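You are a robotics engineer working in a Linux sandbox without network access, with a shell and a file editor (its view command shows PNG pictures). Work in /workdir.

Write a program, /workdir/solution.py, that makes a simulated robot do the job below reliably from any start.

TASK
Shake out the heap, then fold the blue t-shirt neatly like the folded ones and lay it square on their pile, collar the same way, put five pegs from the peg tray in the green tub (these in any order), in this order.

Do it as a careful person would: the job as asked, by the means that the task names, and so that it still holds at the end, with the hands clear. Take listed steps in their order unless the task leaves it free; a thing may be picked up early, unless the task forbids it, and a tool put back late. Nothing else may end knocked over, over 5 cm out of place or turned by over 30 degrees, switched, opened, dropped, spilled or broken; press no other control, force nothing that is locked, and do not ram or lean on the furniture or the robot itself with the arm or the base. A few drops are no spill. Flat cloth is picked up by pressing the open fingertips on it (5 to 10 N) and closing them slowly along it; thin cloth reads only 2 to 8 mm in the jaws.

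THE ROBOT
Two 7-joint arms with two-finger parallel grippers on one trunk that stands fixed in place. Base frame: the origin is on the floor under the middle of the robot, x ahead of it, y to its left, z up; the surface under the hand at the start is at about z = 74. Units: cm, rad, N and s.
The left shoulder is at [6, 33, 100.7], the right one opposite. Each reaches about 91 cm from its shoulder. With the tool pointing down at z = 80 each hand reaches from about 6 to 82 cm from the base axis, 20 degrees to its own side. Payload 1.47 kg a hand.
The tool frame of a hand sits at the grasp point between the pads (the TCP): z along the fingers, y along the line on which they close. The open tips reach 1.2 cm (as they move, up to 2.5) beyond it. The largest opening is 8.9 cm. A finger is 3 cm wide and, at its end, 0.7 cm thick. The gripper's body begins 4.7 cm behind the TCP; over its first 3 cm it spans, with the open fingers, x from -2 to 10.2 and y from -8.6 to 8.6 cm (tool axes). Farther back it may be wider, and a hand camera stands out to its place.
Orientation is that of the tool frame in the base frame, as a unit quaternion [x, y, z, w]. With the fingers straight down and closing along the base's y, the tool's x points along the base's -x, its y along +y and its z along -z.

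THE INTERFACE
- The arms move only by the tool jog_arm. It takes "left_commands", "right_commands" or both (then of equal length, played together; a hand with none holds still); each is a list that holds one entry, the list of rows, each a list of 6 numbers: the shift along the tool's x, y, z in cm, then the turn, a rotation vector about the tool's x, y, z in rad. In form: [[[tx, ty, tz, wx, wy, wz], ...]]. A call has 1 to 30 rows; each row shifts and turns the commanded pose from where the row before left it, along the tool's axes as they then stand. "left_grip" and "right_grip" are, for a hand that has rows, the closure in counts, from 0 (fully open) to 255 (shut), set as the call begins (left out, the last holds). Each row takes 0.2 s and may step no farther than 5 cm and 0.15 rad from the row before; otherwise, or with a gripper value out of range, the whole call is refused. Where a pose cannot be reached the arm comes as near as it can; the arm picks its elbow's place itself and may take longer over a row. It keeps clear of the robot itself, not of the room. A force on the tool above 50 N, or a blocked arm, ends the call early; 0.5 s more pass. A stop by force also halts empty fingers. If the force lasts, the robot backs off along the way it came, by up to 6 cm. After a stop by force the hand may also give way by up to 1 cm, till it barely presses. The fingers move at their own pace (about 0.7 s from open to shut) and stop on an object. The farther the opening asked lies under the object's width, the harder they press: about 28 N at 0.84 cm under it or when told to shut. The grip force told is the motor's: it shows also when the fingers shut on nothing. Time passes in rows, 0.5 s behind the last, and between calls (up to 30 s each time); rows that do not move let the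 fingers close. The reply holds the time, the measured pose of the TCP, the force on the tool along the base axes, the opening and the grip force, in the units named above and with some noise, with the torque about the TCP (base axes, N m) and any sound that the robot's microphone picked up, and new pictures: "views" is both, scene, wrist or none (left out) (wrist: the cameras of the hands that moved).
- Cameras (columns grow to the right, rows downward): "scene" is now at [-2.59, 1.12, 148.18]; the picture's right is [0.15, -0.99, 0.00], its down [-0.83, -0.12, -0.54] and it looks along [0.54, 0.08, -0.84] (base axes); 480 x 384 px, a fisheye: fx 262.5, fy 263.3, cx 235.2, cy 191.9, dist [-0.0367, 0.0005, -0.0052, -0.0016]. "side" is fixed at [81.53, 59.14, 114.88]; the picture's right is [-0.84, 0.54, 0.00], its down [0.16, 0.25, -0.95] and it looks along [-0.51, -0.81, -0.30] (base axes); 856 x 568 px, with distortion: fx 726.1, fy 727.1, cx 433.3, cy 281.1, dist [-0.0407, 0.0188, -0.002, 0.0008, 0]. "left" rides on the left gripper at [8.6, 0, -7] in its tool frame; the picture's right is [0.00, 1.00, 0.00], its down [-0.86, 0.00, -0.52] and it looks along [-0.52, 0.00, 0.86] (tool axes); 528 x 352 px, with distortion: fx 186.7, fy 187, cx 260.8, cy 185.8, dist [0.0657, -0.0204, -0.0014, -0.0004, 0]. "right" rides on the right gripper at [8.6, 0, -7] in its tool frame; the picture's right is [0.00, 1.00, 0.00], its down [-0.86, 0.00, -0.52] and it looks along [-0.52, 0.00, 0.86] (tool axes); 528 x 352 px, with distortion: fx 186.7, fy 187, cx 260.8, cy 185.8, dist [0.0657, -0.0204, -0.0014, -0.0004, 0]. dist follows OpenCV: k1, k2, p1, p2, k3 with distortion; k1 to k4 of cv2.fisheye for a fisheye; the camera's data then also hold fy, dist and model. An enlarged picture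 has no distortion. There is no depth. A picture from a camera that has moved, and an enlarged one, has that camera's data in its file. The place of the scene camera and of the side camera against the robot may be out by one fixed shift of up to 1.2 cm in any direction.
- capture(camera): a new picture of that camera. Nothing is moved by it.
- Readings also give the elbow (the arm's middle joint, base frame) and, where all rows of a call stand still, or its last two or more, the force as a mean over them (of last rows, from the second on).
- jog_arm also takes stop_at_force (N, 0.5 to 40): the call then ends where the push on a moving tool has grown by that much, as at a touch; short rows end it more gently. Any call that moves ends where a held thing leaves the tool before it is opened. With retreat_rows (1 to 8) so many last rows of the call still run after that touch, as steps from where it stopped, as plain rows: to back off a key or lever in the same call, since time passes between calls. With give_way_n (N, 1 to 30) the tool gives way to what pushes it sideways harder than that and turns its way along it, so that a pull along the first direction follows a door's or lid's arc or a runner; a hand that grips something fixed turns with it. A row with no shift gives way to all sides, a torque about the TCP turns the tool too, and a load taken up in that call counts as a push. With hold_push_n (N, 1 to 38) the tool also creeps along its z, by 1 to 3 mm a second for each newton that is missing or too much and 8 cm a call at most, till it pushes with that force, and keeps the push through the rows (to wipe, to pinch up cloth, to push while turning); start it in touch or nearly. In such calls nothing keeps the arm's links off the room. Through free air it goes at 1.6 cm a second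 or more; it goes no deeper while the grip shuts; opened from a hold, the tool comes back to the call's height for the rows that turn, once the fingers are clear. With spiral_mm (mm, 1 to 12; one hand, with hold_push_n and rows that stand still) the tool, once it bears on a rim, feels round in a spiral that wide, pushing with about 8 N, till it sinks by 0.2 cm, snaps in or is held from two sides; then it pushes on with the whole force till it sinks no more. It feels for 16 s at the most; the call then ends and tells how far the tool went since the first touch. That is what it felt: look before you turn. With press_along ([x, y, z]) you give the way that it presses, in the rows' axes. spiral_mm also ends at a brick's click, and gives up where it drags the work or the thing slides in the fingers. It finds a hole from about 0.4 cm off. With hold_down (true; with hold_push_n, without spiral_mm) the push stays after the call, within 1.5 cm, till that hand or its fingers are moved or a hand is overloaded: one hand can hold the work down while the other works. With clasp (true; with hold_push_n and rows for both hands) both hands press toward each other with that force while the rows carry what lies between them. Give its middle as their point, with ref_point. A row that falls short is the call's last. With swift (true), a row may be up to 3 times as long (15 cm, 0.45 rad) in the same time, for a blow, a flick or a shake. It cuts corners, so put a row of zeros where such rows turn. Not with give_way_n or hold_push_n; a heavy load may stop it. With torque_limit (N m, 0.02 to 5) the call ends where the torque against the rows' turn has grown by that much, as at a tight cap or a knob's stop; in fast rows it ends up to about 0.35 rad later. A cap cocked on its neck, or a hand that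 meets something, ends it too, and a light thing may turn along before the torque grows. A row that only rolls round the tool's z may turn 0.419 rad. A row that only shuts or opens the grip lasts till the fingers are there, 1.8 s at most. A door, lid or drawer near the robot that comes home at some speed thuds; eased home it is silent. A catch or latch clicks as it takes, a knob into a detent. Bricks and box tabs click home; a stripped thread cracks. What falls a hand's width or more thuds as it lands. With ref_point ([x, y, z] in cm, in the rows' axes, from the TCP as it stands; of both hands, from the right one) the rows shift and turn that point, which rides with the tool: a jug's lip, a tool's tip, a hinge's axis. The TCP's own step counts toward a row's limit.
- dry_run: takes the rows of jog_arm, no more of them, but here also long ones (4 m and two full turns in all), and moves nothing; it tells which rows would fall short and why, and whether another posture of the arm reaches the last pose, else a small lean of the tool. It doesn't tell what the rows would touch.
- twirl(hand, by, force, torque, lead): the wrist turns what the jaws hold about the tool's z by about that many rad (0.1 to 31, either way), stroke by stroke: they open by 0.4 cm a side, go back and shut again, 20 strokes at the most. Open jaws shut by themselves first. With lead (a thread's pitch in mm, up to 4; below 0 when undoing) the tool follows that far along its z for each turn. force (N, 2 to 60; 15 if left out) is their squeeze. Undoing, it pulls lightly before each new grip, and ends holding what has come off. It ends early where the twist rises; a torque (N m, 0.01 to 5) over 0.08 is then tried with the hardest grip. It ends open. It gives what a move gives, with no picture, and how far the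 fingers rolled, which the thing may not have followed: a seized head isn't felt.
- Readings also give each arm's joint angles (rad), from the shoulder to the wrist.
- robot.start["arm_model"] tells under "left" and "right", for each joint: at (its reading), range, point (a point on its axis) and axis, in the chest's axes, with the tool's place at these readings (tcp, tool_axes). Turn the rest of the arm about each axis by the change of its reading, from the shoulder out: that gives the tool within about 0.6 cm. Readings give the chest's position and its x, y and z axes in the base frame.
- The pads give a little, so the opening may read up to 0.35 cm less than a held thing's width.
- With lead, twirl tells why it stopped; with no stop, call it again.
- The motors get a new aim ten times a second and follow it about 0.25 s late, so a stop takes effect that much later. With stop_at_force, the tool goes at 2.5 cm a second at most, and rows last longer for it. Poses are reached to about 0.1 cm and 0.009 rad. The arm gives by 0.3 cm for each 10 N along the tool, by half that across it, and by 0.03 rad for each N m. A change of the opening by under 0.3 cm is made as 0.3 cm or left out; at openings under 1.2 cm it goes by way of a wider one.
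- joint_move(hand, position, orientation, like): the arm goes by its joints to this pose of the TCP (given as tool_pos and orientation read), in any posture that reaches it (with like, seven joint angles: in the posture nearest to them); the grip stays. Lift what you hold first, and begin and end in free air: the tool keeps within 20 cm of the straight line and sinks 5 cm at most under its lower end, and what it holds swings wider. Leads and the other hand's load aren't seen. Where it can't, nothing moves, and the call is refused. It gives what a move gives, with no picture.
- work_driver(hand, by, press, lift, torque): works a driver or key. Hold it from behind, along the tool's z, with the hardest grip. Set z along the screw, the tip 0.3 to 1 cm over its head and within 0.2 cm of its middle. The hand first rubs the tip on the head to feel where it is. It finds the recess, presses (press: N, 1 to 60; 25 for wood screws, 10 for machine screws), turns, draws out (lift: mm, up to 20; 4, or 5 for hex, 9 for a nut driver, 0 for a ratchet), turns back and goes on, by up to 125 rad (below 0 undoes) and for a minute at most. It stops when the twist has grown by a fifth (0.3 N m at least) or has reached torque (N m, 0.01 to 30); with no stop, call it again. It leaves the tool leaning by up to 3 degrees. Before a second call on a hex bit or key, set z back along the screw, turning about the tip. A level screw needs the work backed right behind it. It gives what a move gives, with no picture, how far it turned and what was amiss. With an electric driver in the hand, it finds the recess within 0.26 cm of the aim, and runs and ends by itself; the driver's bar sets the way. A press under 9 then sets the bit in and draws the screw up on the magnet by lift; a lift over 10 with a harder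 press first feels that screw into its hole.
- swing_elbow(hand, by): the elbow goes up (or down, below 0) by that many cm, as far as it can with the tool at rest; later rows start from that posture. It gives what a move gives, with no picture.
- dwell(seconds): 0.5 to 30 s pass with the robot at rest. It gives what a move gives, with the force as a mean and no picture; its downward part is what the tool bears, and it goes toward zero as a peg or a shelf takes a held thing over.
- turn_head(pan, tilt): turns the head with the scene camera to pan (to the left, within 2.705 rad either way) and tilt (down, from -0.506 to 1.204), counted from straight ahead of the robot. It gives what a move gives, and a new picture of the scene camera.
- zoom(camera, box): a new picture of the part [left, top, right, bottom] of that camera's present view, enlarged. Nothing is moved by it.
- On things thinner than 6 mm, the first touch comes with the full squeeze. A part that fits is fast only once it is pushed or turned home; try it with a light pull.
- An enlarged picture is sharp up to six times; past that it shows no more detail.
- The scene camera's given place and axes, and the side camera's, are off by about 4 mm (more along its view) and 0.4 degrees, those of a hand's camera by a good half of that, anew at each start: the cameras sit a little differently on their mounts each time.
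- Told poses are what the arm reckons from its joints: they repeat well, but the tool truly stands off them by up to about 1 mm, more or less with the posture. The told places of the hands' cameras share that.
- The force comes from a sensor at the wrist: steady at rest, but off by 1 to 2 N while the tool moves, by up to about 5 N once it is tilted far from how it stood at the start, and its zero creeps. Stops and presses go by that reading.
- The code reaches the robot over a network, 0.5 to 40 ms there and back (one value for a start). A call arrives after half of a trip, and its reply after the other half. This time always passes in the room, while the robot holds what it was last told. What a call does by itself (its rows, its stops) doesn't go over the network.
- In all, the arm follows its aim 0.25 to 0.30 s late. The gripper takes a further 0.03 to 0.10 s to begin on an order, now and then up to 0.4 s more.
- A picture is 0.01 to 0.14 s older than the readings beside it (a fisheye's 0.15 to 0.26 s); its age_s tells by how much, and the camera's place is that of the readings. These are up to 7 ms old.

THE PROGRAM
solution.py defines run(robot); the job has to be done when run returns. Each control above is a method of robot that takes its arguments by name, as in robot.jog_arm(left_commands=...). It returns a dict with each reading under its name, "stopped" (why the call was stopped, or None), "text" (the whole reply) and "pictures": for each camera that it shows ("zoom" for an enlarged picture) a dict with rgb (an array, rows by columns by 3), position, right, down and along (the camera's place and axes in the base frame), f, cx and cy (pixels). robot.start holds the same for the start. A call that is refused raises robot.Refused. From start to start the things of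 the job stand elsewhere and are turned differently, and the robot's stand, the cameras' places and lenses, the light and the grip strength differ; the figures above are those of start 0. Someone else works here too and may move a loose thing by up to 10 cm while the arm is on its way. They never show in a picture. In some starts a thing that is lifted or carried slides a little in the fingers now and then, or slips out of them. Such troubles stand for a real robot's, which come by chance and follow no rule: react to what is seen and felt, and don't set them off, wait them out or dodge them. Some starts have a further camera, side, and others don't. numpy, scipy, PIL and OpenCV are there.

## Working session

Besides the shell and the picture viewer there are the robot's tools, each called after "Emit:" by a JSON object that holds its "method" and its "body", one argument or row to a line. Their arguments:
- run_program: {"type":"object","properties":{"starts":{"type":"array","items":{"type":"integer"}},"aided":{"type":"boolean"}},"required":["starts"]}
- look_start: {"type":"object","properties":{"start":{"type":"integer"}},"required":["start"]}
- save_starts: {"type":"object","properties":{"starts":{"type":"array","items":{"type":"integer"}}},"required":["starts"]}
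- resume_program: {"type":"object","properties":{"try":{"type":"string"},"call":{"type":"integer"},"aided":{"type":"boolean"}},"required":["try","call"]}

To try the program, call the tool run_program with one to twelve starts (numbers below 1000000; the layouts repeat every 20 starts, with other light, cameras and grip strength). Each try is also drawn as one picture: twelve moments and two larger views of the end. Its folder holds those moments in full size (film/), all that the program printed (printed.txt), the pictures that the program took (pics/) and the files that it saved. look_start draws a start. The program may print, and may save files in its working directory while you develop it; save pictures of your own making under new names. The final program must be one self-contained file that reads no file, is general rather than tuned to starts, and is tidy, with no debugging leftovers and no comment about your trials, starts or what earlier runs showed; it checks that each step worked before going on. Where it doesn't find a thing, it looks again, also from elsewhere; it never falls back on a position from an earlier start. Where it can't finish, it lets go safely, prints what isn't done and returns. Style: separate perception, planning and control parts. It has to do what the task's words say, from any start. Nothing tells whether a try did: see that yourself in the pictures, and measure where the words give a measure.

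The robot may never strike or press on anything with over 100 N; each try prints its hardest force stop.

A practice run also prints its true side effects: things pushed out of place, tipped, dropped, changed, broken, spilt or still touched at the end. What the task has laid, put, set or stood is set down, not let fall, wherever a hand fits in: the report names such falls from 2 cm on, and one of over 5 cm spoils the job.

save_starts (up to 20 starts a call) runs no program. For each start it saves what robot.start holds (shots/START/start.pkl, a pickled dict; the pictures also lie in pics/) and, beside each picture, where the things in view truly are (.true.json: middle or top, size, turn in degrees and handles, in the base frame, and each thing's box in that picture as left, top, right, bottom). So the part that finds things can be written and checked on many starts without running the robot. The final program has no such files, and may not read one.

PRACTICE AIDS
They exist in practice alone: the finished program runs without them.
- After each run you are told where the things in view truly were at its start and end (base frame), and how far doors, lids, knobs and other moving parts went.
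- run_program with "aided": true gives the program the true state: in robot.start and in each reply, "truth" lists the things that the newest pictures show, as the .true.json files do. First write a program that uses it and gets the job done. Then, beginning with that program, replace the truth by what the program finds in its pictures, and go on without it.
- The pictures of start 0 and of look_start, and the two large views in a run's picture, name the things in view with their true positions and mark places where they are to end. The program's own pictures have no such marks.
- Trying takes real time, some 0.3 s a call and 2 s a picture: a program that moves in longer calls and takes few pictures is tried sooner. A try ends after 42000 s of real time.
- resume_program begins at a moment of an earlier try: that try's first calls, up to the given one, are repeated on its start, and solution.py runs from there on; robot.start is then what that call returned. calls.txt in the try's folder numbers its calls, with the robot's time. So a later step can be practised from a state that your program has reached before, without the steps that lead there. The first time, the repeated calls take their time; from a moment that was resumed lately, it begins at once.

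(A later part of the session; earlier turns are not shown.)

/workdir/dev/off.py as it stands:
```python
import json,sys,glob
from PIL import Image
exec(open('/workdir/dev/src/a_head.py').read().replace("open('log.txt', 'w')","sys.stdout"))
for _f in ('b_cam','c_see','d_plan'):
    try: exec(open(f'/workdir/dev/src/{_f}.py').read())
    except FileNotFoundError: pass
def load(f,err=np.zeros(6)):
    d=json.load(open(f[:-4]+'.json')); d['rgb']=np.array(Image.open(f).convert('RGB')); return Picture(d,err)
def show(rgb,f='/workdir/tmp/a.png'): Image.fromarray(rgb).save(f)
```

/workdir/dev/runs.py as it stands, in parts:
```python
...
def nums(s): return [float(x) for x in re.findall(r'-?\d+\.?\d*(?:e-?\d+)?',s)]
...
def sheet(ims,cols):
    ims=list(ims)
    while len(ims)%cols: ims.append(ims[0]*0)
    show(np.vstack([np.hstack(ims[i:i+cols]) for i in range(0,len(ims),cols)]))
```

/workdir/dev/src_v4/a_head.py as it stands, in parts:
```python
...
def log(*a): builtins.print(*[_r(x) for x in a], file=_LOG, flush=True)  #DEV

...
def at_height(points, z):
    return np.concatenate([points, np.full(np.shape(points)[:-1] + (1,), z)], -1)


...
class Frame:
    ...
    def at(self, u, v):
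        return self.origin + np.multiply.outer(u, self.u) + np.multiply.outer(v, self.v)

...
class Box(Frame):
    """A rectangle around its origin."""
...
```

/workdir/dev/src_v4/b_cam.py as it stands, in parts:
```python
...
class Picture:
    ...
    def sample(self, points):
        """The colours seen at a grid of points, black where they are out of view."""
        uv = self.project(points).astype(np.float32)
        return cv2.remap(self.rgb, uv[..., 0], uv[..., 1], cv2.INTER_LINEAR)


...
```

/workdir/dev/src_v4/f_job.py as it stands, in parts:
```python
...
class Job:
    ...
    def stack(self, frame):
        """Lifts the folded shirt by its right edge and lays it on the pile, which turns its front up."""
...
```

```bash
cd /workdir; sed -n 331,650p dev/src/f_job.py; cat tmp/w2.py tmp/w8.py
```

```text
            if (goal[:2] - start) @ before.u > 34 or norm(goal[:2] - SHOULDER[hand][:2]) > REACH + 2:
                break
            arms.move({hand: goal}, step=1)
            self.follow(flap)
            if (flap.shirt.at(level, 0) - start) @ before.u > 0.4:
                break
        flap.hold(hand, arms.tip(hand)[:2] + 0.5 * before.u, *arms.aims[hand][3:5])
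        arms.note('sleeve out'); log('   places', flap.places)  #DEV

    def slide_right(self, flap, shift):
        """Draws the whole shirt to the right by its raised flap."""
        flat = flap.aims(1, 0)
        raised = lambda by: {hand: goal + vec(0, -by, 8, 0, 0, 0) for hand, goal in flat.items()}
        self.arms.move(raised(-3.5), raised(shift - 2.8), step=1.6)
        flap.shirt = Frame(flap.shirt.origin - [0, shift], flap.shirt.yaw)
        self.arms.note('slid'); log('   shift', shift, 'expected', flap.shirt)  #DEV
        self.follow(flap, 5)

    def fold_side(self, cloth, frame, length, hand, offset):
        """Folds one side in, with its sleeve, at an offset from the collar's middle."""
        arms, side, outline = self.arms, SIDE[hand], frame.local(cloth.points)
        end = np.nanmin([cloth.reach(frame, 0, 1, side * 19), length + 2])
        corner = pinch_side(hand, side, frame, cloth, self.room, np.arange(end - 2.4, end - 9, -0.5),
                            yaw=frame.yaw, opening=4.4, z=TABLE + 0.3)
        arms.pinch([pinch_shoulder(OTHER[hand], side, frame, cloth, self.room, opening=4.4, lean=0.65), corner])
        flap = Flap(frame, Frame((0, side * offset), side * QUARTER), sorted((-side * 7, -side * (length - 2))), 2,
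                    rest=outline[side * outline[:, 1] < 3])
        flap.hold(hand, corner.point - 1.8 * corner.outward, *corner.aim[3:5])
        self.draw_sleeve_out(flap, OTHER[hand])
        flap.slacken(0.6)
        shift = plan_slide(self.room, flap.shirt)
        if hand == "right" and shift > 1.5:
            self.slide_right(flap, shift)
        else:
            arms.move(flap.aims(0.8, 0.4), step=2.2)
        self.turn_over(flap, corrections=5 if hand == "right" else 0)
        arms.note('side ' + hand)  #DEV
        return flap.shirt

    def fold(self, frame):
        """Folds the shirt to the size of the pile. Gives its frame."""
        length, width = self.room.pile.size + CREASE_ALLOWANCE
        frame = self.fold_across(frame, length)
        frame = self.fold_side(*self.see_folded(frame, (-18, 18)), "right", width / 2)
        cloth, frame, length = self.see_folded(frame, (-2, 19))
        first = np.nanmedian([cloth.reach(frame, 1, -1, u) for u in range(8, 34, 2)])
        if not abs(first - width / 2) < 3:
            raise Trouble("the first side did not stay folded")
        return self.fold_side(cloth, frame, length, "left", width / 2)

    # stacking

    def see_packet(self, frame):
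        """The outline and the rectangle of the folded shirt."""
        cloth = self.see(TABLE + 1)
        packet = find_packet(cloth, frame)
        log('   packet', packet, 'collar', packet and find_collar(cloth, frame, 5), 'gap', packet and packet.gap(cloth.points).max())  #DEV
        if not packet or np.any(np.abs(packet.size - self.room.pile.size - [1.3, 0]) > [3, 6]):
            raise Trouble("the shirt is not folded to the size of the pile")
        return cloth, packet

    def see_tray(self):
        room = self.room
        room.pile, room.tray = self.see_pile(room.pile, room.top + 1.5 * self.stacked)
        log('   pile', room.pile, 'tray', room.tray)  #DEV

    def slide_tray(self, grip, way):
        """Slides the linen tray, with its pile, along a way. Tells whether the fingers kept their hold on its rim."""
        arms, room = self.arms, self.room
        tray = end = room.tray
        rim = lambda frame, z: on_rim(frame, tray.size[1], grip, TABLE + z)
        holds = lambda: 0.25 < arms.opening("left") < 0.8 and arms.tip("left")[2] < TABLE + 1
        arms.take_posture(rim(tray, 15))
        arms.move(rim(tray, 3.5), jaws={"left": 2.2})
        arms.move(rim(tray, 0.55), step=2, stop_at_force=5)
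        arms.still(["left"], jaws=0)
        arms.note('rim')  #DEV
        arrived = holds()
        if arrived:
            arrived = arms.move(*[rim(frame, 0.55) for frame in between([tray] + way)], step=1, stop_at_force=25) and holds()
            hand = Frame(arms.tip("left")[:2], arms.aims["left"][3])
            end = Frame(hand.at(-grip[0], -grip[1] * tray.size[1] / 2), hand.yaw)
            arms.note('slid tray'); log('   torque', arms.state['left_wrist_torque'], arrived, arms.state['stopped'])  #DEV
        room.tray = Box(end.origin, end.yaw, tray.size)
        room.pile = Box(end.at(*tray.local(room.pile.origin)), end.yaw + room.pile.yaw - tray.yaw, room.pile.size)
        arms.still(["left"], jaws=2.2)
        arms.move(rim(end, 5), rim(end, 14))
        return arrived

    def stroke(self, grip, way):
        """Brings the linen tray to the end of a way, with a new look and a new grip where it does not follow."""
        room = self.room
        for _ in range(4):
            passed = np.argmin([norm(frame.origin - room.tray.origin) + 20 * abs(frame.yaw - room.tray.yaw) for frame in way])
            if self.slide_tray(grip, way[min(passed + 1, len(way) - 1):]):
                return
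            self.see_tray()
            if norm(room.tray.origin - way[-1].origin) < 3 and abs(room.tray.yaw - way[-1].yaw) < 0.2:
                return
        raise Trouble("the linen tray did not come along")

    def bring_pile(self, cloth):
        """Brings the pile beside the folded shirt, to where both hands reach it, with its collar to the left."""
        self.see_tray()
        limit = cloth.points[:, 1].max()
        for grip, way in plan_tray_strokes(self.room, limit):
            self.strokes.append((grip, way))
            self.stroke(grip, way)
        self.room.pile = self.see_pile(self.room.pile, self.room.top, limit + 3)[0]
        log('   pile', self.room.pile, 'tray', self.room.tray)  #DEV

    def lay_on_pile(self, places, tab, variant):
        """Lays the shirt, which hangs from its right edge, on the pile in an S: the left flap, then the rest over it."""
        arms, pile, top = self.arms, self.room.pile, self.room.top
        base, half = Frame(pile.origin, pile.yaw - np.pi), pile.size[1] / 2 + 0.25
        turning, height = -half - 1, 2 * half - tab + 1.5
        hold = lambda v, z, lag=0.3: along_edge(base, places, v, top + z, lag)
        arms.move(hold(turning + 46 - height, 46), step=2)
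        arms.still(SIDE, 3)
        arms.note('above'); self.shot(top + 22)  #DEV
        arms.move(hold(turning, height), step=1.5)
        arms.note('turning'); self.shot(top + 12)  #DEV
        low = (2.2, 3.2)[variant]
        arms.move(hold(half - tab - 6, low + 6, 0.15), hold(half - tab, low, 0), step=1.5)
        arms.note('put'); self.shot(top + 3)  #DEV
        arms.release(SIDE, opening=(2.6, 4.5)[variant])
        arms.move(hold(half - tab + (3.5, 2.5)[variant], low + (2.5, 3)[variant], 0), hold(half + 2, 12, 0), step=1.2)
        self.stacked = True

    def stack(self, frame):
        """Lifts the folded shirt by its right edge and lays it on the pile, which turns its front up."""
        self.bring_pile(self.see_packet(frame)[0])
        self.arms.park()
        arms, (cloth, packet) = self.arms, self.see_packet(frame)
        code = int(abs(arms.robot.start['right_tool_pos'][0]) * 100); deep, variant, inner = code % 2, code // 2 % 2, code // 4 % 2; log('   VARIANT deep', deep, 'release', variant, 'inner', inner)  #DEV
        opening, inset, near = (4.4, 5.6)[deep], (0.9, 1.6)[deep], (8.5, 10.5)[inner]
        length = packet.size[0]
        points = {hand: packet.at(u, inset - cloth.reach(packet, 1, -1, u, 1.5))
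                  for hand, u in (("left", near - length / 2), ("right", length / 2 - 3))}
        if np.isnan(list(points.values())).any():
            raise Trouble("the folded shirt's edge is not in sight")
        edge = Frame(points["left"], bearing(points["right"] - points["left"]))
        base = Frame(edge.at(edge.local(packet.origin)[0], 0), edge.yaw)
        places = {hand: base.local(point)[0] for hand, point in points.items()}
        arms.pinch([Pinch(hand, point, -base.v, base.yaw, opening, z=TABLE + 0.5) for hand, point in points.items()])
        arms.move(along_edge(base, places, 2, TABLE + 7), along_edge(Frame(base.at(-2, 11), -0.3), places, 0, TABLE + 25),
                  along_edge(Frame((46, base.origin[1] + 22), -1), places, 0, TABLE + 47, 0.15), step=2)
        arms.note('packet hang'); self.shot(TABLE + 25)  #DEV
        self.lay_on_pile(places, inset + opening / 2, variant)
        self.record('released')  #DEV
        pile = self.room.pile; base = Frame(pile.origin, pile.yaw - np.pi); v = pile.size[1] / 2 - inset  #DEV
        again = [Pinch(hand, base.at(places[hand], v), base.v, base.yaw, opening, z=self.room.top + 0.5) for hand in SIDE]  #DEV
        if abs(again[1].aim[3] - base.yaw) > 0.5: again[1].aim = aim(again[1].point, self.room.top + 0.5, base.yaw, 0, -0.6 * again[1].lean)  #DEV
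        arms.pinch(again)  #DEV
        arms.move(along_edge(base, places, v - 2, self.room.top + 7, 0.1), along_edge(base, places, -8, self.room.top + 26, 0.3), step=2)  #DEV
        self.lay_on_pile(places, inset + opening / 2, 1 - variant); self.record('relaid')  #DEV

    def shot(self, z):  #DEV
        arms = self.arms; c = (arms.tip('left') + arms.tip('right')) / 2; h = max(c[2] - z, 6)  #DEV
        p = arms.view.project(np.array([(c[0] + a, c[1] + b, z + d) for a in (-22, 8) for b in (-22, 26) for d in (-h, h)]))  #DEV
        arms.call('zoom', camera='scene', box=[int(x) for x in np.r_[np.clip(p.min(0), 0, (480, 384)), np.clip(p.max(0), 0, (480, 384))]])  #DEV
        with suppress(arms.robot.Refused): arms.call('capture', camera='side')  #DEV
    def record(self, tag):  #DEV
        arms, pile = self.arms, self.room.pile; self.overhang()  #DEV
        arms.zoom(Box(pile.origin, 0, (50, 46)).corners()); arms.note(tag); log('     ', arms.truth(), [t for t in arms.reply.get('truth', []) if 'folded' in t['name']][:1])  #DEV
        with suppress(arms.robot.Refused): arms.call('capture', camera='side')  #DEV
    def overhang(self):
        """How far the shirt reaches beyond the pile, seen from above the far end and from above the near half."""
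        arms, pile, top = self.arms, self.room.pile, self.room.top
        arms.lift(SIDE)
        arms.park(["right"])
        arms.still(["left"], jaws=8)
        beyond = []
        for u, edges in ((9, [0, 1, 3]), (-11, [1, 2, 3])):
            arms.take_posture({"left": aim(pile.at(u, 0), top + 27, pile.yaw)})
            stack = find_pile(arms.capture("left"), top + 2, window(pile.origin, 32))
            if not stack:
                return np.inf
            local = pile.local(stack.outline)
            beyond += [np.r_[local.max(0) - pile.size / 2, -local.min(0) - pile.size / 2][edges]]
        log('   STACK far,left,right / left,near,right', *beyond)  #DEV
        return float(np.max(beyond))

    def clear_tray(self):
        """Lifts the shirt away from the linen tray, or off the pile, and sets it down in the middle."""
        pinch = self.pinch_anywhere()
        self.arms.pinch([pinch])
        self.stacked = False
        self.arms.move({pinch.hand: self.arms.shifted(pinch.hand, z=12)},
                       {pinch.hand: aim(self.middle.at(22, 18 * (pinch.hand == "left")), TABLE + 62)})
        self.let_go()

    def return_tray(self):
        while self.strokes:
            grip, way = self.strokes[-1]
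            self.stroke(grip, way[::-1])
            self.strokes.pop()
        self.arms.park()

    # pegs

    def loose_peg(self, picture, box):
        """Of the pegs that are not in the tub, the one nearest to the middle of a window."""
        pegs = [peg for peg in find_pegs(picture, box, 0.1 if box[1] - box[0] < 50 else 0.2)
                if self.room.tub.gap(peg.origin) > 0]
        return min(pegs, key=lambda peg: norm(peg.origin - [np.mean(box[:2]), np.mean(box[2:])]), default=None)

    def move_peg(self, guess, slot):
        """Puts the loose peg that is nearest to a guess in the tub. Tells whether it got there."""
        arms, room = self.arms, self.room
        peg = self.home_in("right", self.loose_peg, "a peg", guess, TABLE + 12, tolerance=1.2)[0]
        arms.move({"right": aim(peg.origin, TABLE + 3.5, peg.yaw)}, jaws={"right": 3.2})
        arms.move({"right": aim(peg.origin, TABLE + 0.8, peg.yaw)}, step=1.5, stop_at_force=6)
        if arms.tip("right")[2] < TABLE + 1.6:
            arms.still(["right"], jaws=0.8)
        arms.note('peg')  #DEV
        if not 1.1 < arms.opening("right") < 2.3:
            arms.still(["right"], jaws=3.2)
            return False
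        arms.holding.add("right")
        room.tub = self.home_in("right", find_tub, "the tub", room.tub, TABLE + 13)[0]
        place = lambda z: {"right": aim(room.tub.at(0, slot), z, room.tub.yaw)}
        arms.move(place(TABLE + 5))
        arms.move(place(TABLE + 0.8), step=1.5, stop_at_force=3)
        arrived = arms.opening("right") > 1.1
        arms.note('in tub')  #DEV
        arms.release(["right"], opening=2.6)
        arms.lift(["right"])
        return arrived

    def put_pegs(self):
        """Gives the number of pegs that are in the tub."""
        done = 0
        for _ in range(3 * PEGS):
            if done == PEGS:
                break
            tray = self.room.peg_tray
            guess = Box(tray.at(0, 8 - 4 * done), tray.yaw, (7, 2))
            try:
                done += self.move_peg(guess, (-2.6, 2.6, 0, -1.3, 1.3)[done])
            except Trouble:
                log('TROUBLE peg', sys.exc_info()[1])  #DEV
                self.let_go()
        self.arms.park()
        return done

    # the whole

    def let_go(self):
        """Sets down what the hands still hold, in the middle of the table, and puts them aside."""
        arms = self.arms
        for _ in range(3):
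            try:
                arms.holding = {hand for hand in arms.holding if 0.1 < arms.opening(hand) < 2.3}
                empty = set(SIDE) - arms.holding
                if empty:
                    arms.release(empty, opening=3)
                    arms.park(empty)
                if any(arms.tip(hand)[2] > TABLE + 4 for hand in arms.holding):
                    half = min(arms.span() / 2, 14) if len(arms.holding) == 2 else 0
                    z = max(arms.tip(hand)[2] for hand in arms.holding)
                    for u, height in ((22, max(z, TABLE + 20)), (40, TABLE + 16), (44, TABLE + 3)):
                        aims = abreast(self.middle, u, half, height)
                        arms.move({hand: np.r_[aims[hand][:3], arms.aims[hand][3], 0, 0] for hand in arms.holding})
                if arms.holding:
                    arms.release(arms.holding, opening=3)
                return arms.park()
            except Trouble:
                log('TROUBLE let_go', sys.exc_info()[1])  #DEV
                continue

    def shirt(self):
        """Shakes out, folds and stacks the shirt, and begins anew if that goes wrong. Gives what is amiss, if anything."""
        amiss = None
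        for _ in range(5):
            if time.time() - _T0 > 3000: break  #DEV
            if self.arms.state["clock"] > LAST_ATTEMPT:
                break
            try:
                if self.strokes:
                    self.clear_tray()
                    self.return_tray()
                self.stack(self.fold(self.spread()))
                return None  #DEV
                if self.overhang() <= OVERHANG:
                    return None
                amiss = "the shirt does not lie square on the pile"
            except Trouble as trouble:
                amiss = str(trouble)
                log('TROUBLE', amiss); self.arms.note('trouble'); self.arms.call('capture', camera='scene')  #DEV
                self.let_go()
        return amiss


def run(robot):
    job = Job(robot)
    try:
        job.survey()
        amiss = job.shirt()
        job.return_tray()
        if amiss:
            print("Not done:", amiss)
        if job.strokes:
            print("Not done: the linen tray is not back in its place")
        if not job.stacked:
            print("Not done: the shirt is not on the pile, and so the pegs are left in their tray")
        elif job.put_pegs() < PEGS:
            print("Not done: not all pegs are in the tub")
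    except Trouble as trouble:
        job.let_go()
        print("Not done:", trouble)
    except Exception:  #DEV
        import traceback; log(traceback.format_exc()); print(traceback.format_exc())  #DEV
    job.arms.note('end')  #DEV
exec(open('/workdir/dev/off.py').read()); exec(open('/workdir/dev/runs.py').read())
run=sys.argv[1]; tags=sys.argv[2].split(','); ims=[]
for k in map(int,sys.argv[3:]):
    zs,notes=parse(f'/workdir/runs/{run}_start{k}'); row=[]
    for t in tags:
        c=[z for z in zs if z['note'] and z['note']['tag']==t and z['call']-z['note']['call']<3]
        row.append(topview(c[0],box=(16,74,-30,46),cell=0.2,h=75) if c else np.zeros((290,380,3),np.uint8))
    ims+=row
sheet(ims,len(tags))
import sys,glob,re,subprocess,os
# usage: run tag offsets(comma; relative to note call) cols width starts...
run,tag,offs,cols,width=sys.argv[1:6]; fs=[]
for k in sys.argv[6:]:
    d=f'runs/{run}_start{k}'
    calls=[l.split() for l in open(d+'/calls.txt')]
    pc=[int(c[0]) for c in calls if len(c)>3 and c[3] in('capture','turn_head','zoom')]
    pics=[f for f in sorted(glob.glob(d+'/pics/*.png')) if not os.path.basename(f).startswith('000')]
    if len(pc)!=len(pics): print('mismatch',k,len(pc),len(pics))
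    want=[int(m[1]) for m in re.finditer(r'\[(\d+) [\d.]+s \d+\] '+tag+' L',open(d+'/log.txt').read())]
    for w in want:
        for o in map(int,offs.split(',')):
            c=[f for c,f in zip(pc,pics) if c-w==o]
            fs+=c
print(len(fs))
subprocess.run(['python3','dev/mont.py',cols,width]+fs)
```

```bash
cd /workdir; python3 tmp/w8.py 033 released 0 3 520 3 4 5 6 7; cp tmp/a.png tmp/b1.png; python3 tmp/w8.py 033 released 1 3 640 3 4 5 6 7; cp tmp/a.png tmp/b2.png; cat dev/mont.py; cat dev/runs.py
```

```text
5
5
import sys,cv2,numpy as np,glob
# mont.py cols cellw files...
cols=int(sys.argv[1]); w=int(sys.argv[2]); fs=sys.argv[3:]
ims=[]
for f in fs:
    im=cv2.imread(f)
    if im is None: continue
    im=cv2.resize(im,(w,int(im.shape[0]*w/im.shape[1])),interpolation=cv2.INTER_AREA)
    p=f.split('/'); cv2.putText(im,(p[-3].replace('_start','s')+' ' if len(p)>2 else '')+p[-1][:-4],(3,12),0,0.4,(0,255,255),1); ims.append(im)
rows=[]
for i in range(0,len(ims),cols):
    g=ims[i:i+cols]; h=max(x.shape[0] for x in g); R=np.zeros((h,w*cols,3),np.uint8)
    for j,x in enumerate(g): R[:x.shape[0],j*w:j*w+w]=x
    rows.append(R)
cv2.imwrite('/workdir/tmp/a.png',np.vstack(rows))
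# exec after off.py: parse a run folder
import re,ast
def nums(s): return [float(x) for x in re.findall(r'-?\d+\.?\d*(?:e-?\d+)?',s)]
def parse(d):
    L=open(d+'/log.txt').read().split('\n'); notes=[]; room=None; err=np.zeros(6)
    for i,l in enumerate(L):
        m=re.match(r'\[(\d+) ([\d.]+)s \d+\] (.*?) L (\[.*?\]) ([\d.]+) (\[.*?\]) R (\[.*?\]) ([\d.]+)',l)
        if m:
            n=dict(call=int(m[1]),tag=m[3],left=vec(*nums(m[4])),right=vec(*nums(m[7])),lo=float(m[5]),ro=float(m[8]),truth=None)
            if L[i+1].startswith('      hem'): n['truth']=np.array(nums(L[i+1].split('open')[0])).reshape(5,3)
            notes.append(n)
        if l.startswith('survey'):
            b=[Box(v[:2],np.radians(v[2]),v[3:]) for v in map(nums,re.findall(r'<(.*?)>',l)[:4])]; e=nums(l)[:2]
            room=Room(e[0],b[0],e[1],b[1],b[2],b[3])
        if l.startswith('   anchors'):
            v=nums(l)[-6:]; err=np.r_[v[:3],np.radians(v[3:])]
    calls=[l.split() for l in open(d+'/calls.txt')]; zc=[int(c[0]) for c in calls if len(c)>3 and c[3]=='zoom']
    zs=sorted(glob.glob(d+'/pics/*zoom.png')); zc=zc[len(zc)-len(zs):]; out=[]
    for c,f in zip(zc,zs):
        prev=[n for n in notes if n['call']<=c]
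        out.append(dict(call=c,file=f,note=prev[-1] if prev else None,err=err,room=room,start=int(d.split('start')[-1])))
    return out,notes
def topview(z,box=(18,98,-38,52),cell=0.27,marks=True,h=74.6):
    P=Plan(load(z['file'],z['err']),h,box,cell); im=np.ascontiguousarray((255*(P.rgb[::-1,::-1]/255.)**0.62).astype(np.uint8))
    px=lambda p:(int((box[3]-p[1])/cell),int((box[1]-p[0])/cell)); z['px']=px
    n=z['note']
    if marks and n and n['truth'] is not None and z['call']-n['call']<3:
        for p,c in zip(n['truth'],[(255,0,0),(255,120,0),(0,255,0),(0,255,255),(255,0,255)]): cv2.circle(im,px(p),3,c,-1)
    cv2.putText(im,f"s{z['start']} c{z['call']} {n['tag'] if n else ''}",(3,im.shape[0]-5),0,0.45,(255,255,0),1)
    return im
def sheet(ims,cols):
    ims=list(ims)
    while len(ims)%cols: ims.append(ims[0]*0)
    show(np.vstack([np.hstack(ims[i:i+cols]) for i in range(0,len(ims),cols)]))
```

View /workdir/tmp/b1.png

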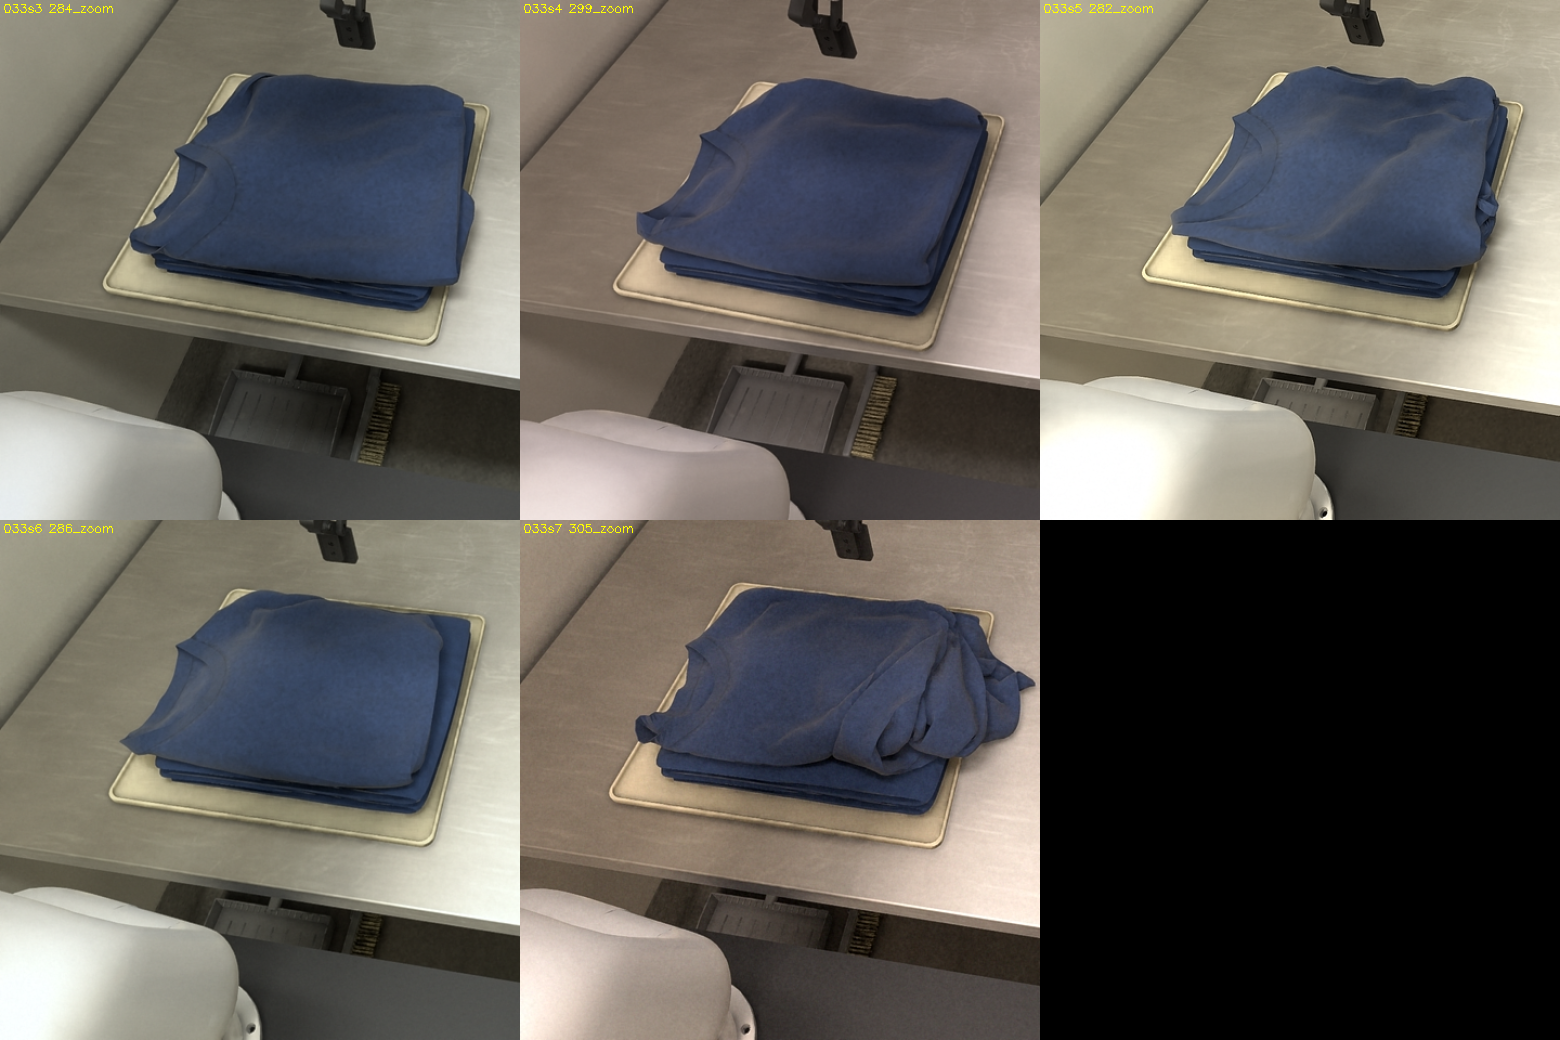

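View /workdir/tmp/b2.png

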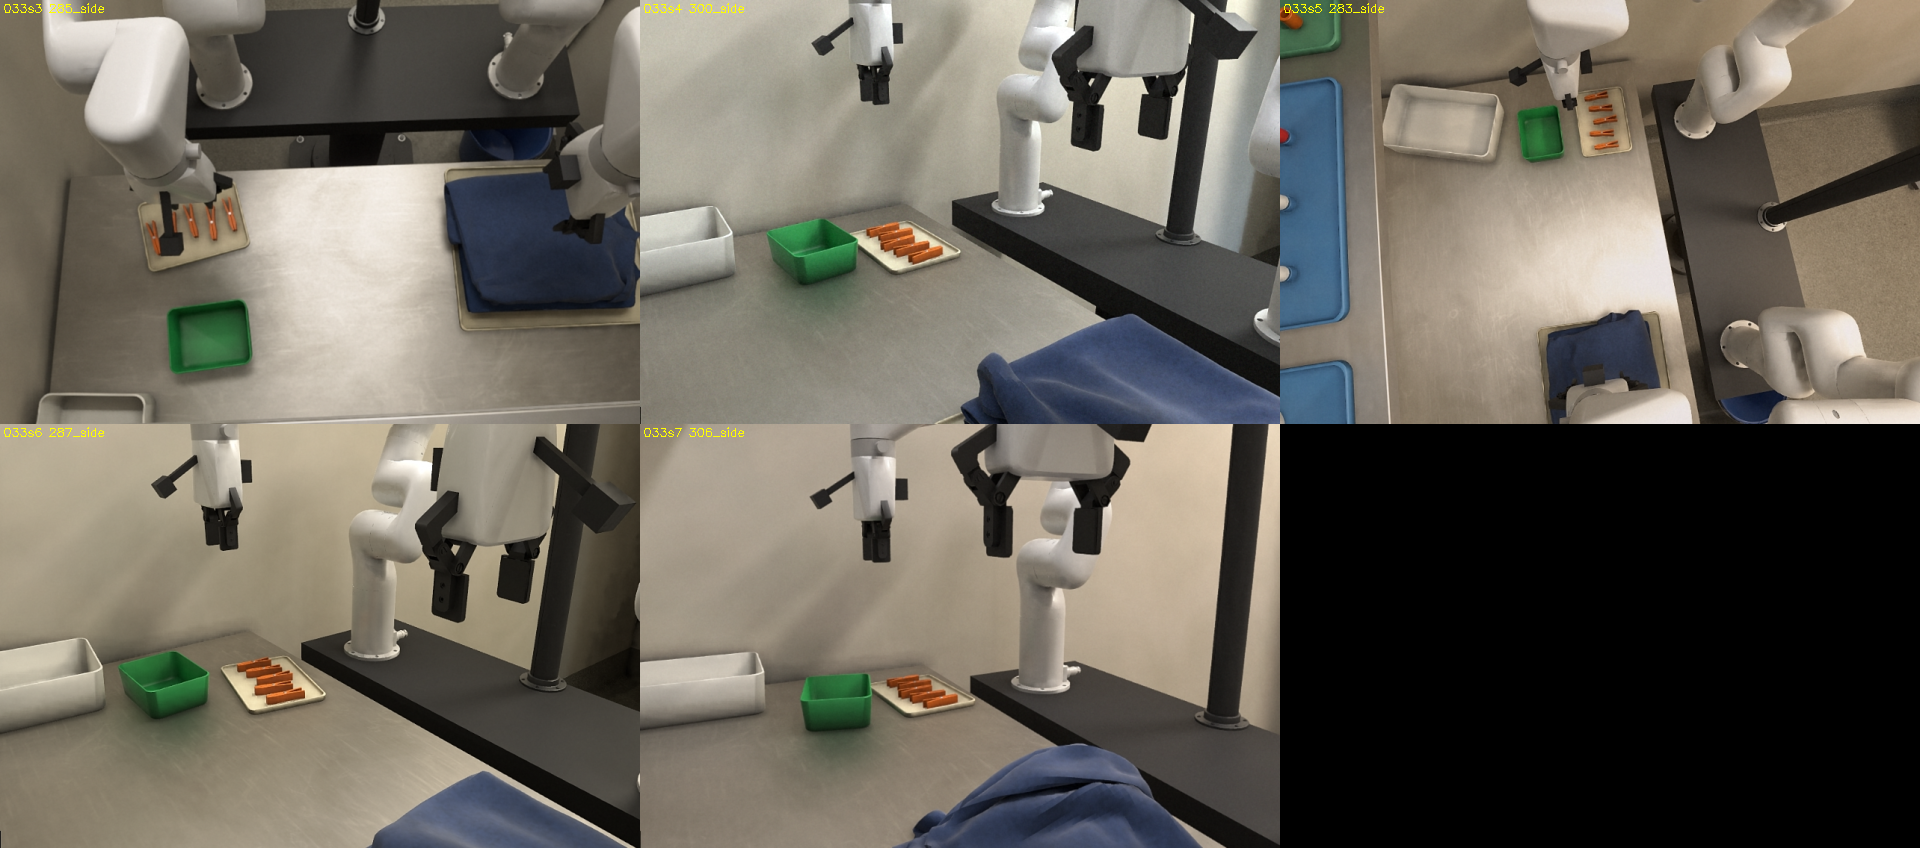

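```bash
cd /workdir; cat dev/off.py; grep -E "pile <|STACK|released|relaid|'name'" runs/033_start4/log.txt | cut -c1-900; cat runs/033_start4/calls.txt | sed -n 285,305p | cut -c1-150; cat tmp/w12.py tmp/w13.py tmp/w14.py | head -80
```

```text
import json,sys,glob
from PIL import Image
exec(open('/workdir/dev/src/a_head.py').read().replace("open('log.txt', 'w')","sys.stdout"))
for _f in ('b_cam','c_see','d_plan'):
    try: exec(open(f'/workdir/dev/src/{_f}.py').read())
    except FileNotFoundError: pass
def load(f,err=np.zeros(6)):
    d=json.load(open(f[:-4]+'.json')); d['rgb']=np.array(Image.open(f).convert('RGB')); return Picture(d,err)
def show(rgb,f='/workdir/tmp/a.png'): Image.fromarray(rgb).save(f)
survey edge 26.6 top 78.32 pile <[48.7 62.3] 3.6 [34.6 27.3]> tray <[48.6 62.6] 3.0 [36.6 33.7]> pegs <[ 39.5 -26.7] 3.2 [14.7 20.5]> tub <[ 57.  -28.1] 5.7 [11.7 14.5]> middle <[26.6 14.4] 0.0 > lane <[31.1 16.5] 0.0 >
   pile <[48.8 62.4] 3.4 [34.5 27.3]> tray <[48.8 62.6] 2.3 [36.5 33.8]>
   pile <[45.1 39.9] 88.9 [34.7 27.1]> tray <[44.8 38.8] 88.9 [36.5 33.8]>
   STACK far,left,right / left,near,right [ 0.4 -0.5 -0.1] [-0.5  1.1 -0.1]
[258 515.6s 9098] released L [ 44.9  29.1 105.3] 8.0 [ 0.2 -0.7  0.1] R [ 42. -32. 102.] 4.48 [ 0.  -0.4 -0.1] j1j3 [0. 0.] [0. 0.]
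      {'name': 'blue t-shirt', 'centre': [45.5, 38.1, 80.0], 'corners': [[32.5, 22.7, 80.4], [55.7, 22.0, 81.1], [58.1, 52.1, 79.0], [33.5, 57.5, 80.0]], 'top_z': 83.4, 'own_corners': [[46.1, 46.5, 80.2], [48.7, 47.0, 79.4], [47.4, 41.8, 79.7], [45.3, 39.5, 79.0]], 'lies_open': 0.26, 'neck': [41.6, 57.2, 78.6]} [{'name': 'folded t-shirt', 'centre': [45.0, 40.2, 77.4], 'size': [28.6, 37.2, 2.0], 'yaw': -2.0, 'tilt': 0, 'foot_top_z': [76.5, 78.4]}]
   STACK far,left,right / left,near,right [ 0.2  0.2 -0.8] [-0.5  1.2 -1.1]
[284 570.3s 9933] relaid L [ 44.9  28.9 105.3] 8.08 [ 0.3 -0.3  0.3] R [ 42.  -32.1 102. ] 2.75 [-0.1 -0.1  0.3] j1j3 [0.  0.1] [0. 0.]
      {'name': 'blue t-shirt', 'centre': [45.0, 38.2, 79.9], 'corners': [[31.1, 56.7, 79.6], [32.9, 22.3, 80.3], [56.9, 22.8, 81.7], [56.4, 53.4, 78.8]], 'top_z': 82.9, 'own_corners': [[45.1, 47.6, 80.3], [47.0, 46.7, 79.8], [44.6, 43.5, 80.4], [45.7, 40.4, 78.7]], 'lies_open': 0.26, 'neck': [40.6, 56.5, 78.6]} [{'name': 'folded t-shirt', 'centre': [45.1, 40.1, 77.4], 'size': [28.6, 37.2, 2.0], 'yaw': -2.0, 'tilt': 0, 'foot_top_z': [76.5, 78.4]}]
285 570.4 s capture
286 573.0 s joint_move
287 574.2 s jog_arm
288 575.9 s jog_arm
289 577.1 s jog_arm
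290 581.5 s jog_arm
291 582.9 s jog_arm
292 585.3 s jog_arm
293 588.2 s joint_move
294 590.2 s jog_arm
295 592.0 s jog_arm
296 593.2 s jog_arm
297 605.2 s jog_arm
298 606.6 s jog_arm
299 607.9 s jog_arm
300 610.7 s joint_move
301 611.8 s jog_arm
302 614.5 s jog_arm
303 615.6 s jog_arm
304 627.5 s jog_arm
305 636.5 s jog_arm
import os,glob; os.chdir('/workdir/tmp')
exec(open('/workdir/solution.py').read())
from PIL import Image,ImageDraw
import re
ims=[]
for k in range(8,20):
    f=sorted(glob.glob(f'/workdir/runs/031_start{k}/pics/*_left.png'))[1]
    d=json.load(open(f[:-4]+'.json')); d['rgb']=np.array(Image.open(f).convert('RGB'))
    t=re.search(r'tray <\[ *([\d.]+) +([\d.]+) *\]',open(f'/workdir/runs/031_start{k}/log.txt').read()); x,y=float(t[1]),float(t[2])
    p=Plan(Picture(d),74,(x-15,x+25,y+5,y+40),0.125).rgb[::-1,::-1]
    im=Image.fromarray(cv2.normalize(np.ascontiguousarray(p),None,0,255,cv2.NORM_MINMAX)); D=ImageDraw.Draw(im)
    for v in (17,22,27,32): D.line([((40-v)*8,0),((40-v)*8,12)],fill='red'); D.text(((40-v)*8+2,2),str(v),fill='red')
    D.text((2,30),str(k),fill='red'); ims.append(im)
W=Image.new('RGB',(284*6,324*2))
for i,im in enumerate(ims): W.paste(im,(284*(i%6),324*(i//6)))
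W.save('a.png')
exec(open('/workdir/dev/off.py').read()); exec(open('/workdir/dev/runs.py').read())
import pickle,os
data=[]
for d in sorted(glob.glob('/workdir/runs/0[23][09]_start*')):
    zs,notes=parse(d)
    c=[z for z in zs if z['note'] and z['note']['tag']=='laid' and z['call']-z['note']['call']<3 and z['note']['truth'] is not None]
    for n,z in enumerate(c):
        T=z['note']['truth']; tips={h:z['note'][h] for h in SIDE}
        held={h:int(np.argmin(distances(T,tips[h]))) if distances(T,tips[h]).min()<5.5 else -1 for h in SIDE}
        cloth=Cloth(load(z['file'],z['err']),z['room'],[(tips[h],tips[h]+[-10,0,25],4) for h in SIDE])
        data.append((d[-11:],n,held,T,tips,cloth.__dict__,z['room'].__dict__ and 0))
pickle.dump(data,open('/workdir/tmp/laid.pkl','wb'))
exec(open('/workdir/dev/off.py').read())
import pickle
rows=[]
for name,n,held,T,tips,cd,_ in pickle.load(open('/workdir/tmp/laid.pkl','rb')):
    cloth=Cloth.__new__(Cloth); cloth.__dict__=cd
    anchors=[h for h in SIDE if held[h] in (0,1)]
    if len(anchors)!=1: continue
    a=anchors[0]; mid=(tips['left']+tips['right'])[:2]/2; f=Frame(mid,0); s=SIDE[a]
    x,y=cloth.points.T
    merit=np.where(x<mid[0]-9,-x+0.5*s*y+6*cloth.bend+17*cloth.broad_bend,-np.inf); p=cloth.points[merit.argmax()]
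    dd=distances(T[:,:2],p); kind='B' if dd.argmin()==1-held[a] and dd.min()<5.5 else 'S' if dd.argmin() in(2,3) and dd.min()<5 else '?'
    d=[cloth.reach(f,0,-1,s*v,1.5) for v in (16,8,0,-8,-16)]
    rows.append((kind,round(d[3],1),name,n,list(held.values()),'tip',(p-mid)*[-1,s],'depths',np.array(d)))
for r in sorted(rows,key=lambda r:r[1]): print(*r)
```

```bash
cd /workdir; cat > tmp/x1.py <<'EOF'
# top views of the stack from the left wrist camera: run tag starts...
exec(open('/workdir/dev/off.py').read()); exec(open('/workdir/dev/runs.py').read())
import os
run,tag=sys.argv[1:3]; ims=[]
for k in sys.argv[3:]:
    d=f'/workdir/runs/{run}_start{k}'; T=open(d+'/log.txt').read()
    calls=[l.split() for l in open(d+'/calls.txt')]
    pc=[int(c[0]) for c in calls if len(c)>3 and c[3] in('capture','turn_head','zoom')]
    pics=[f for f in sorted(glob.glob(d+'/pics/*.png')) if not os.path.basename(f).startswith('000')]
    for m in re.finditer(r'\[(\d+) [\d.]+s \d+\] '+tag+' L',T):
        w=int(m[1]); v=nums(re.findall(r'   pile <(.*?)>',T[:m.start()])[-1]); pile=Box(v[:2],np.radians(v[2]),v[3:])
        fs=[f for c,f in zip(pc,pics) if c<w and f.endswith('left.png')][-2:]
        for f in fs:
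            P=load(f); g=np.stack(np.meshgrid(np.arange(24,-24,-0.125),np.arange(20,-20,-0.125),indexing='ij'),-1)
            im=np.ascontiguousarray(P.sample(at_height(pile.at(g[...,0],g[...,1]),80.3))); im=(255*(im/255.)**0.6).astype(np.uint8)
            px=lambda u,v:(int((20-v)*8),int((24-u)*8))
            cv2.rectangle(im,px(*pile.size/2),px(*-pile.size/2),(255,0,0),1); cv2.line(im,px(24,0),px(14,0),(255,0,0),1)
            cv2.putText(im,f's{k} {tag}',(3,378),0,0.45,(255,255,0),1); ims.append(im)
sheet(ims,6)
EOF
python3 tmp/x1.py 033 released 3 4 5 6 7
```

```text
(no output)
```

View /workdir/tmp/a.png

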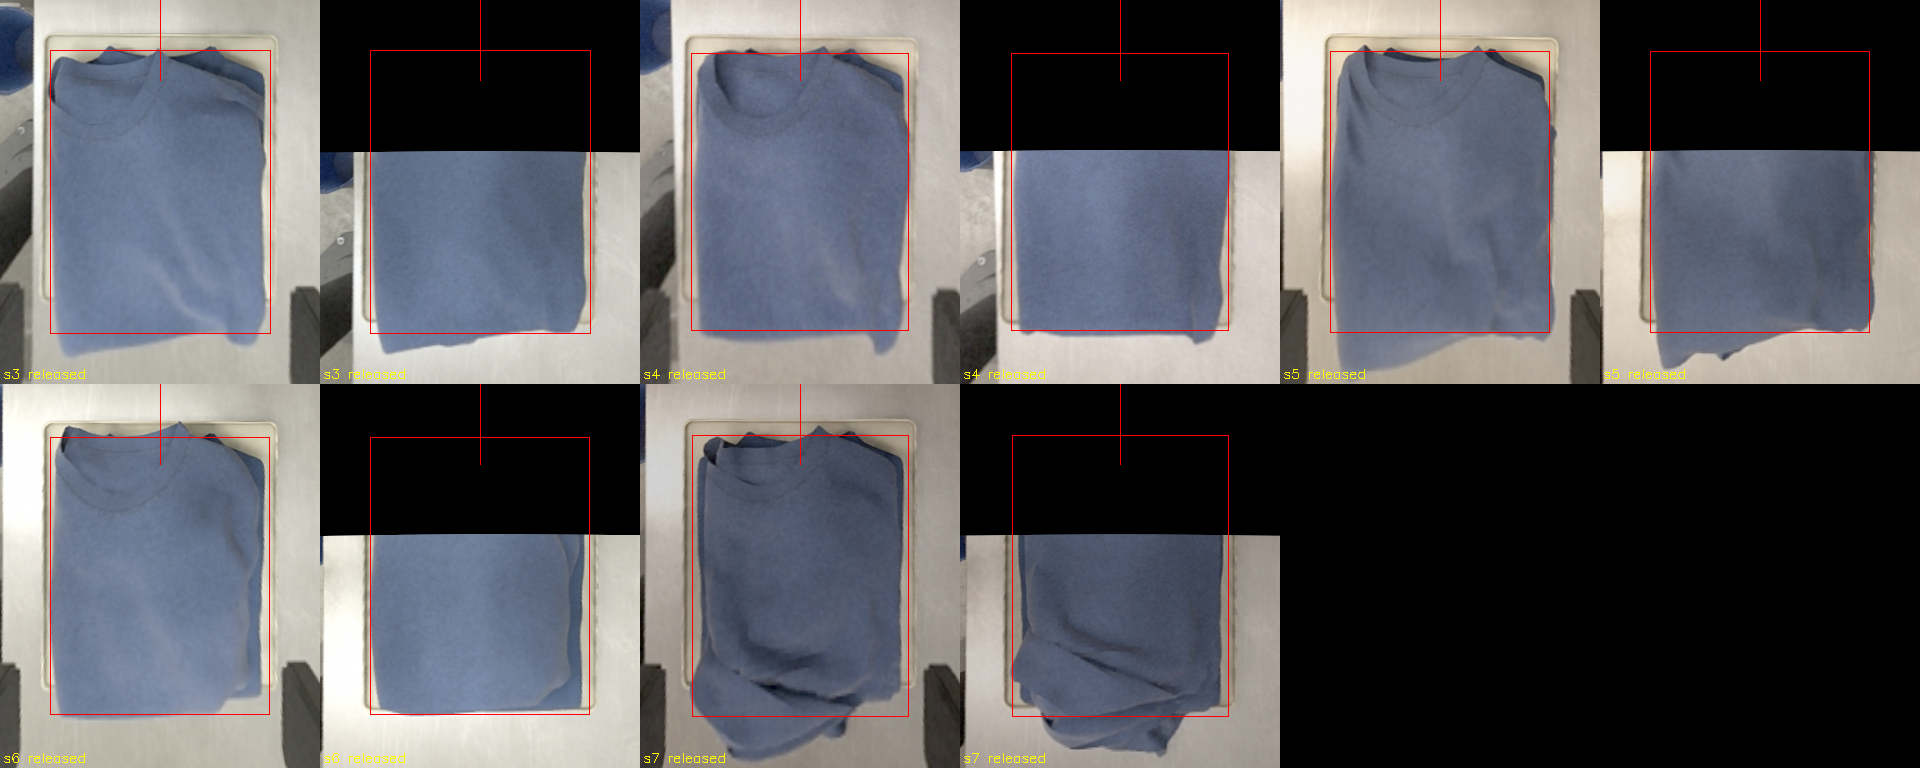

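```bash
cd /workdir; cat > tmp/x2.py <<'EOF'
import sys,glob,re,subprocess,os
# usage: run "tag:offset[:nth],..." width starts...
run,specs,width=sys.argv[1:4]; fs=[]; specs=[s.split(':') for s in specs.split(',')]
for k in sys.argv[4:]:
    d=f'runs/{run}_start{k}'
    calls=[l.split() for l in open(d+'/calls.txt')]
    pc=[int(c[0]) for c in calls if len(c)>3 and c[3] in('capture','turn_head','zoom')]
    pics=[f for f in sorted(glob.glob(d+'/pics/*.png')) if not os.path.basename(f).startswith('000')]
    for s in specs:
        want=[int(m[1]) for m in re.finditer(r'\[(\d+) [\d.]+s \d+\] '+s[0]+' L',open(d+'/log.txt').read())]
        n=int(s[2]) if len(s)>2 else 0
        c=[f for c,f in zip(pc,pics) if want and n<len(want) and c-want[n]==int(s[1])]
        fs.append(c[0] if c else '/workdir/tmp/blank.png')
import cv2,numpy as np; cv2.imwrite('/workdir/tmp/blank.png',np.zeros((10,20,3),np.uint8))
subprocess.run(['python3','dev/mont.py',os.environ.get('COLS',str(len(specs))),width]+fs)
EOF
python3 tmp/x2.py 033 "packet hang:1,above:1,turning:1,put:1" 420 3 5 7; cp tmp/a.png tmp/b1.png; python3 tmp/x2.py 033 "packet hang:2,above:2,turning:2,put:2" 480 4 5 6 7; cp tmp/a.png tmp/b2.png
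```

```text
(no output)
```

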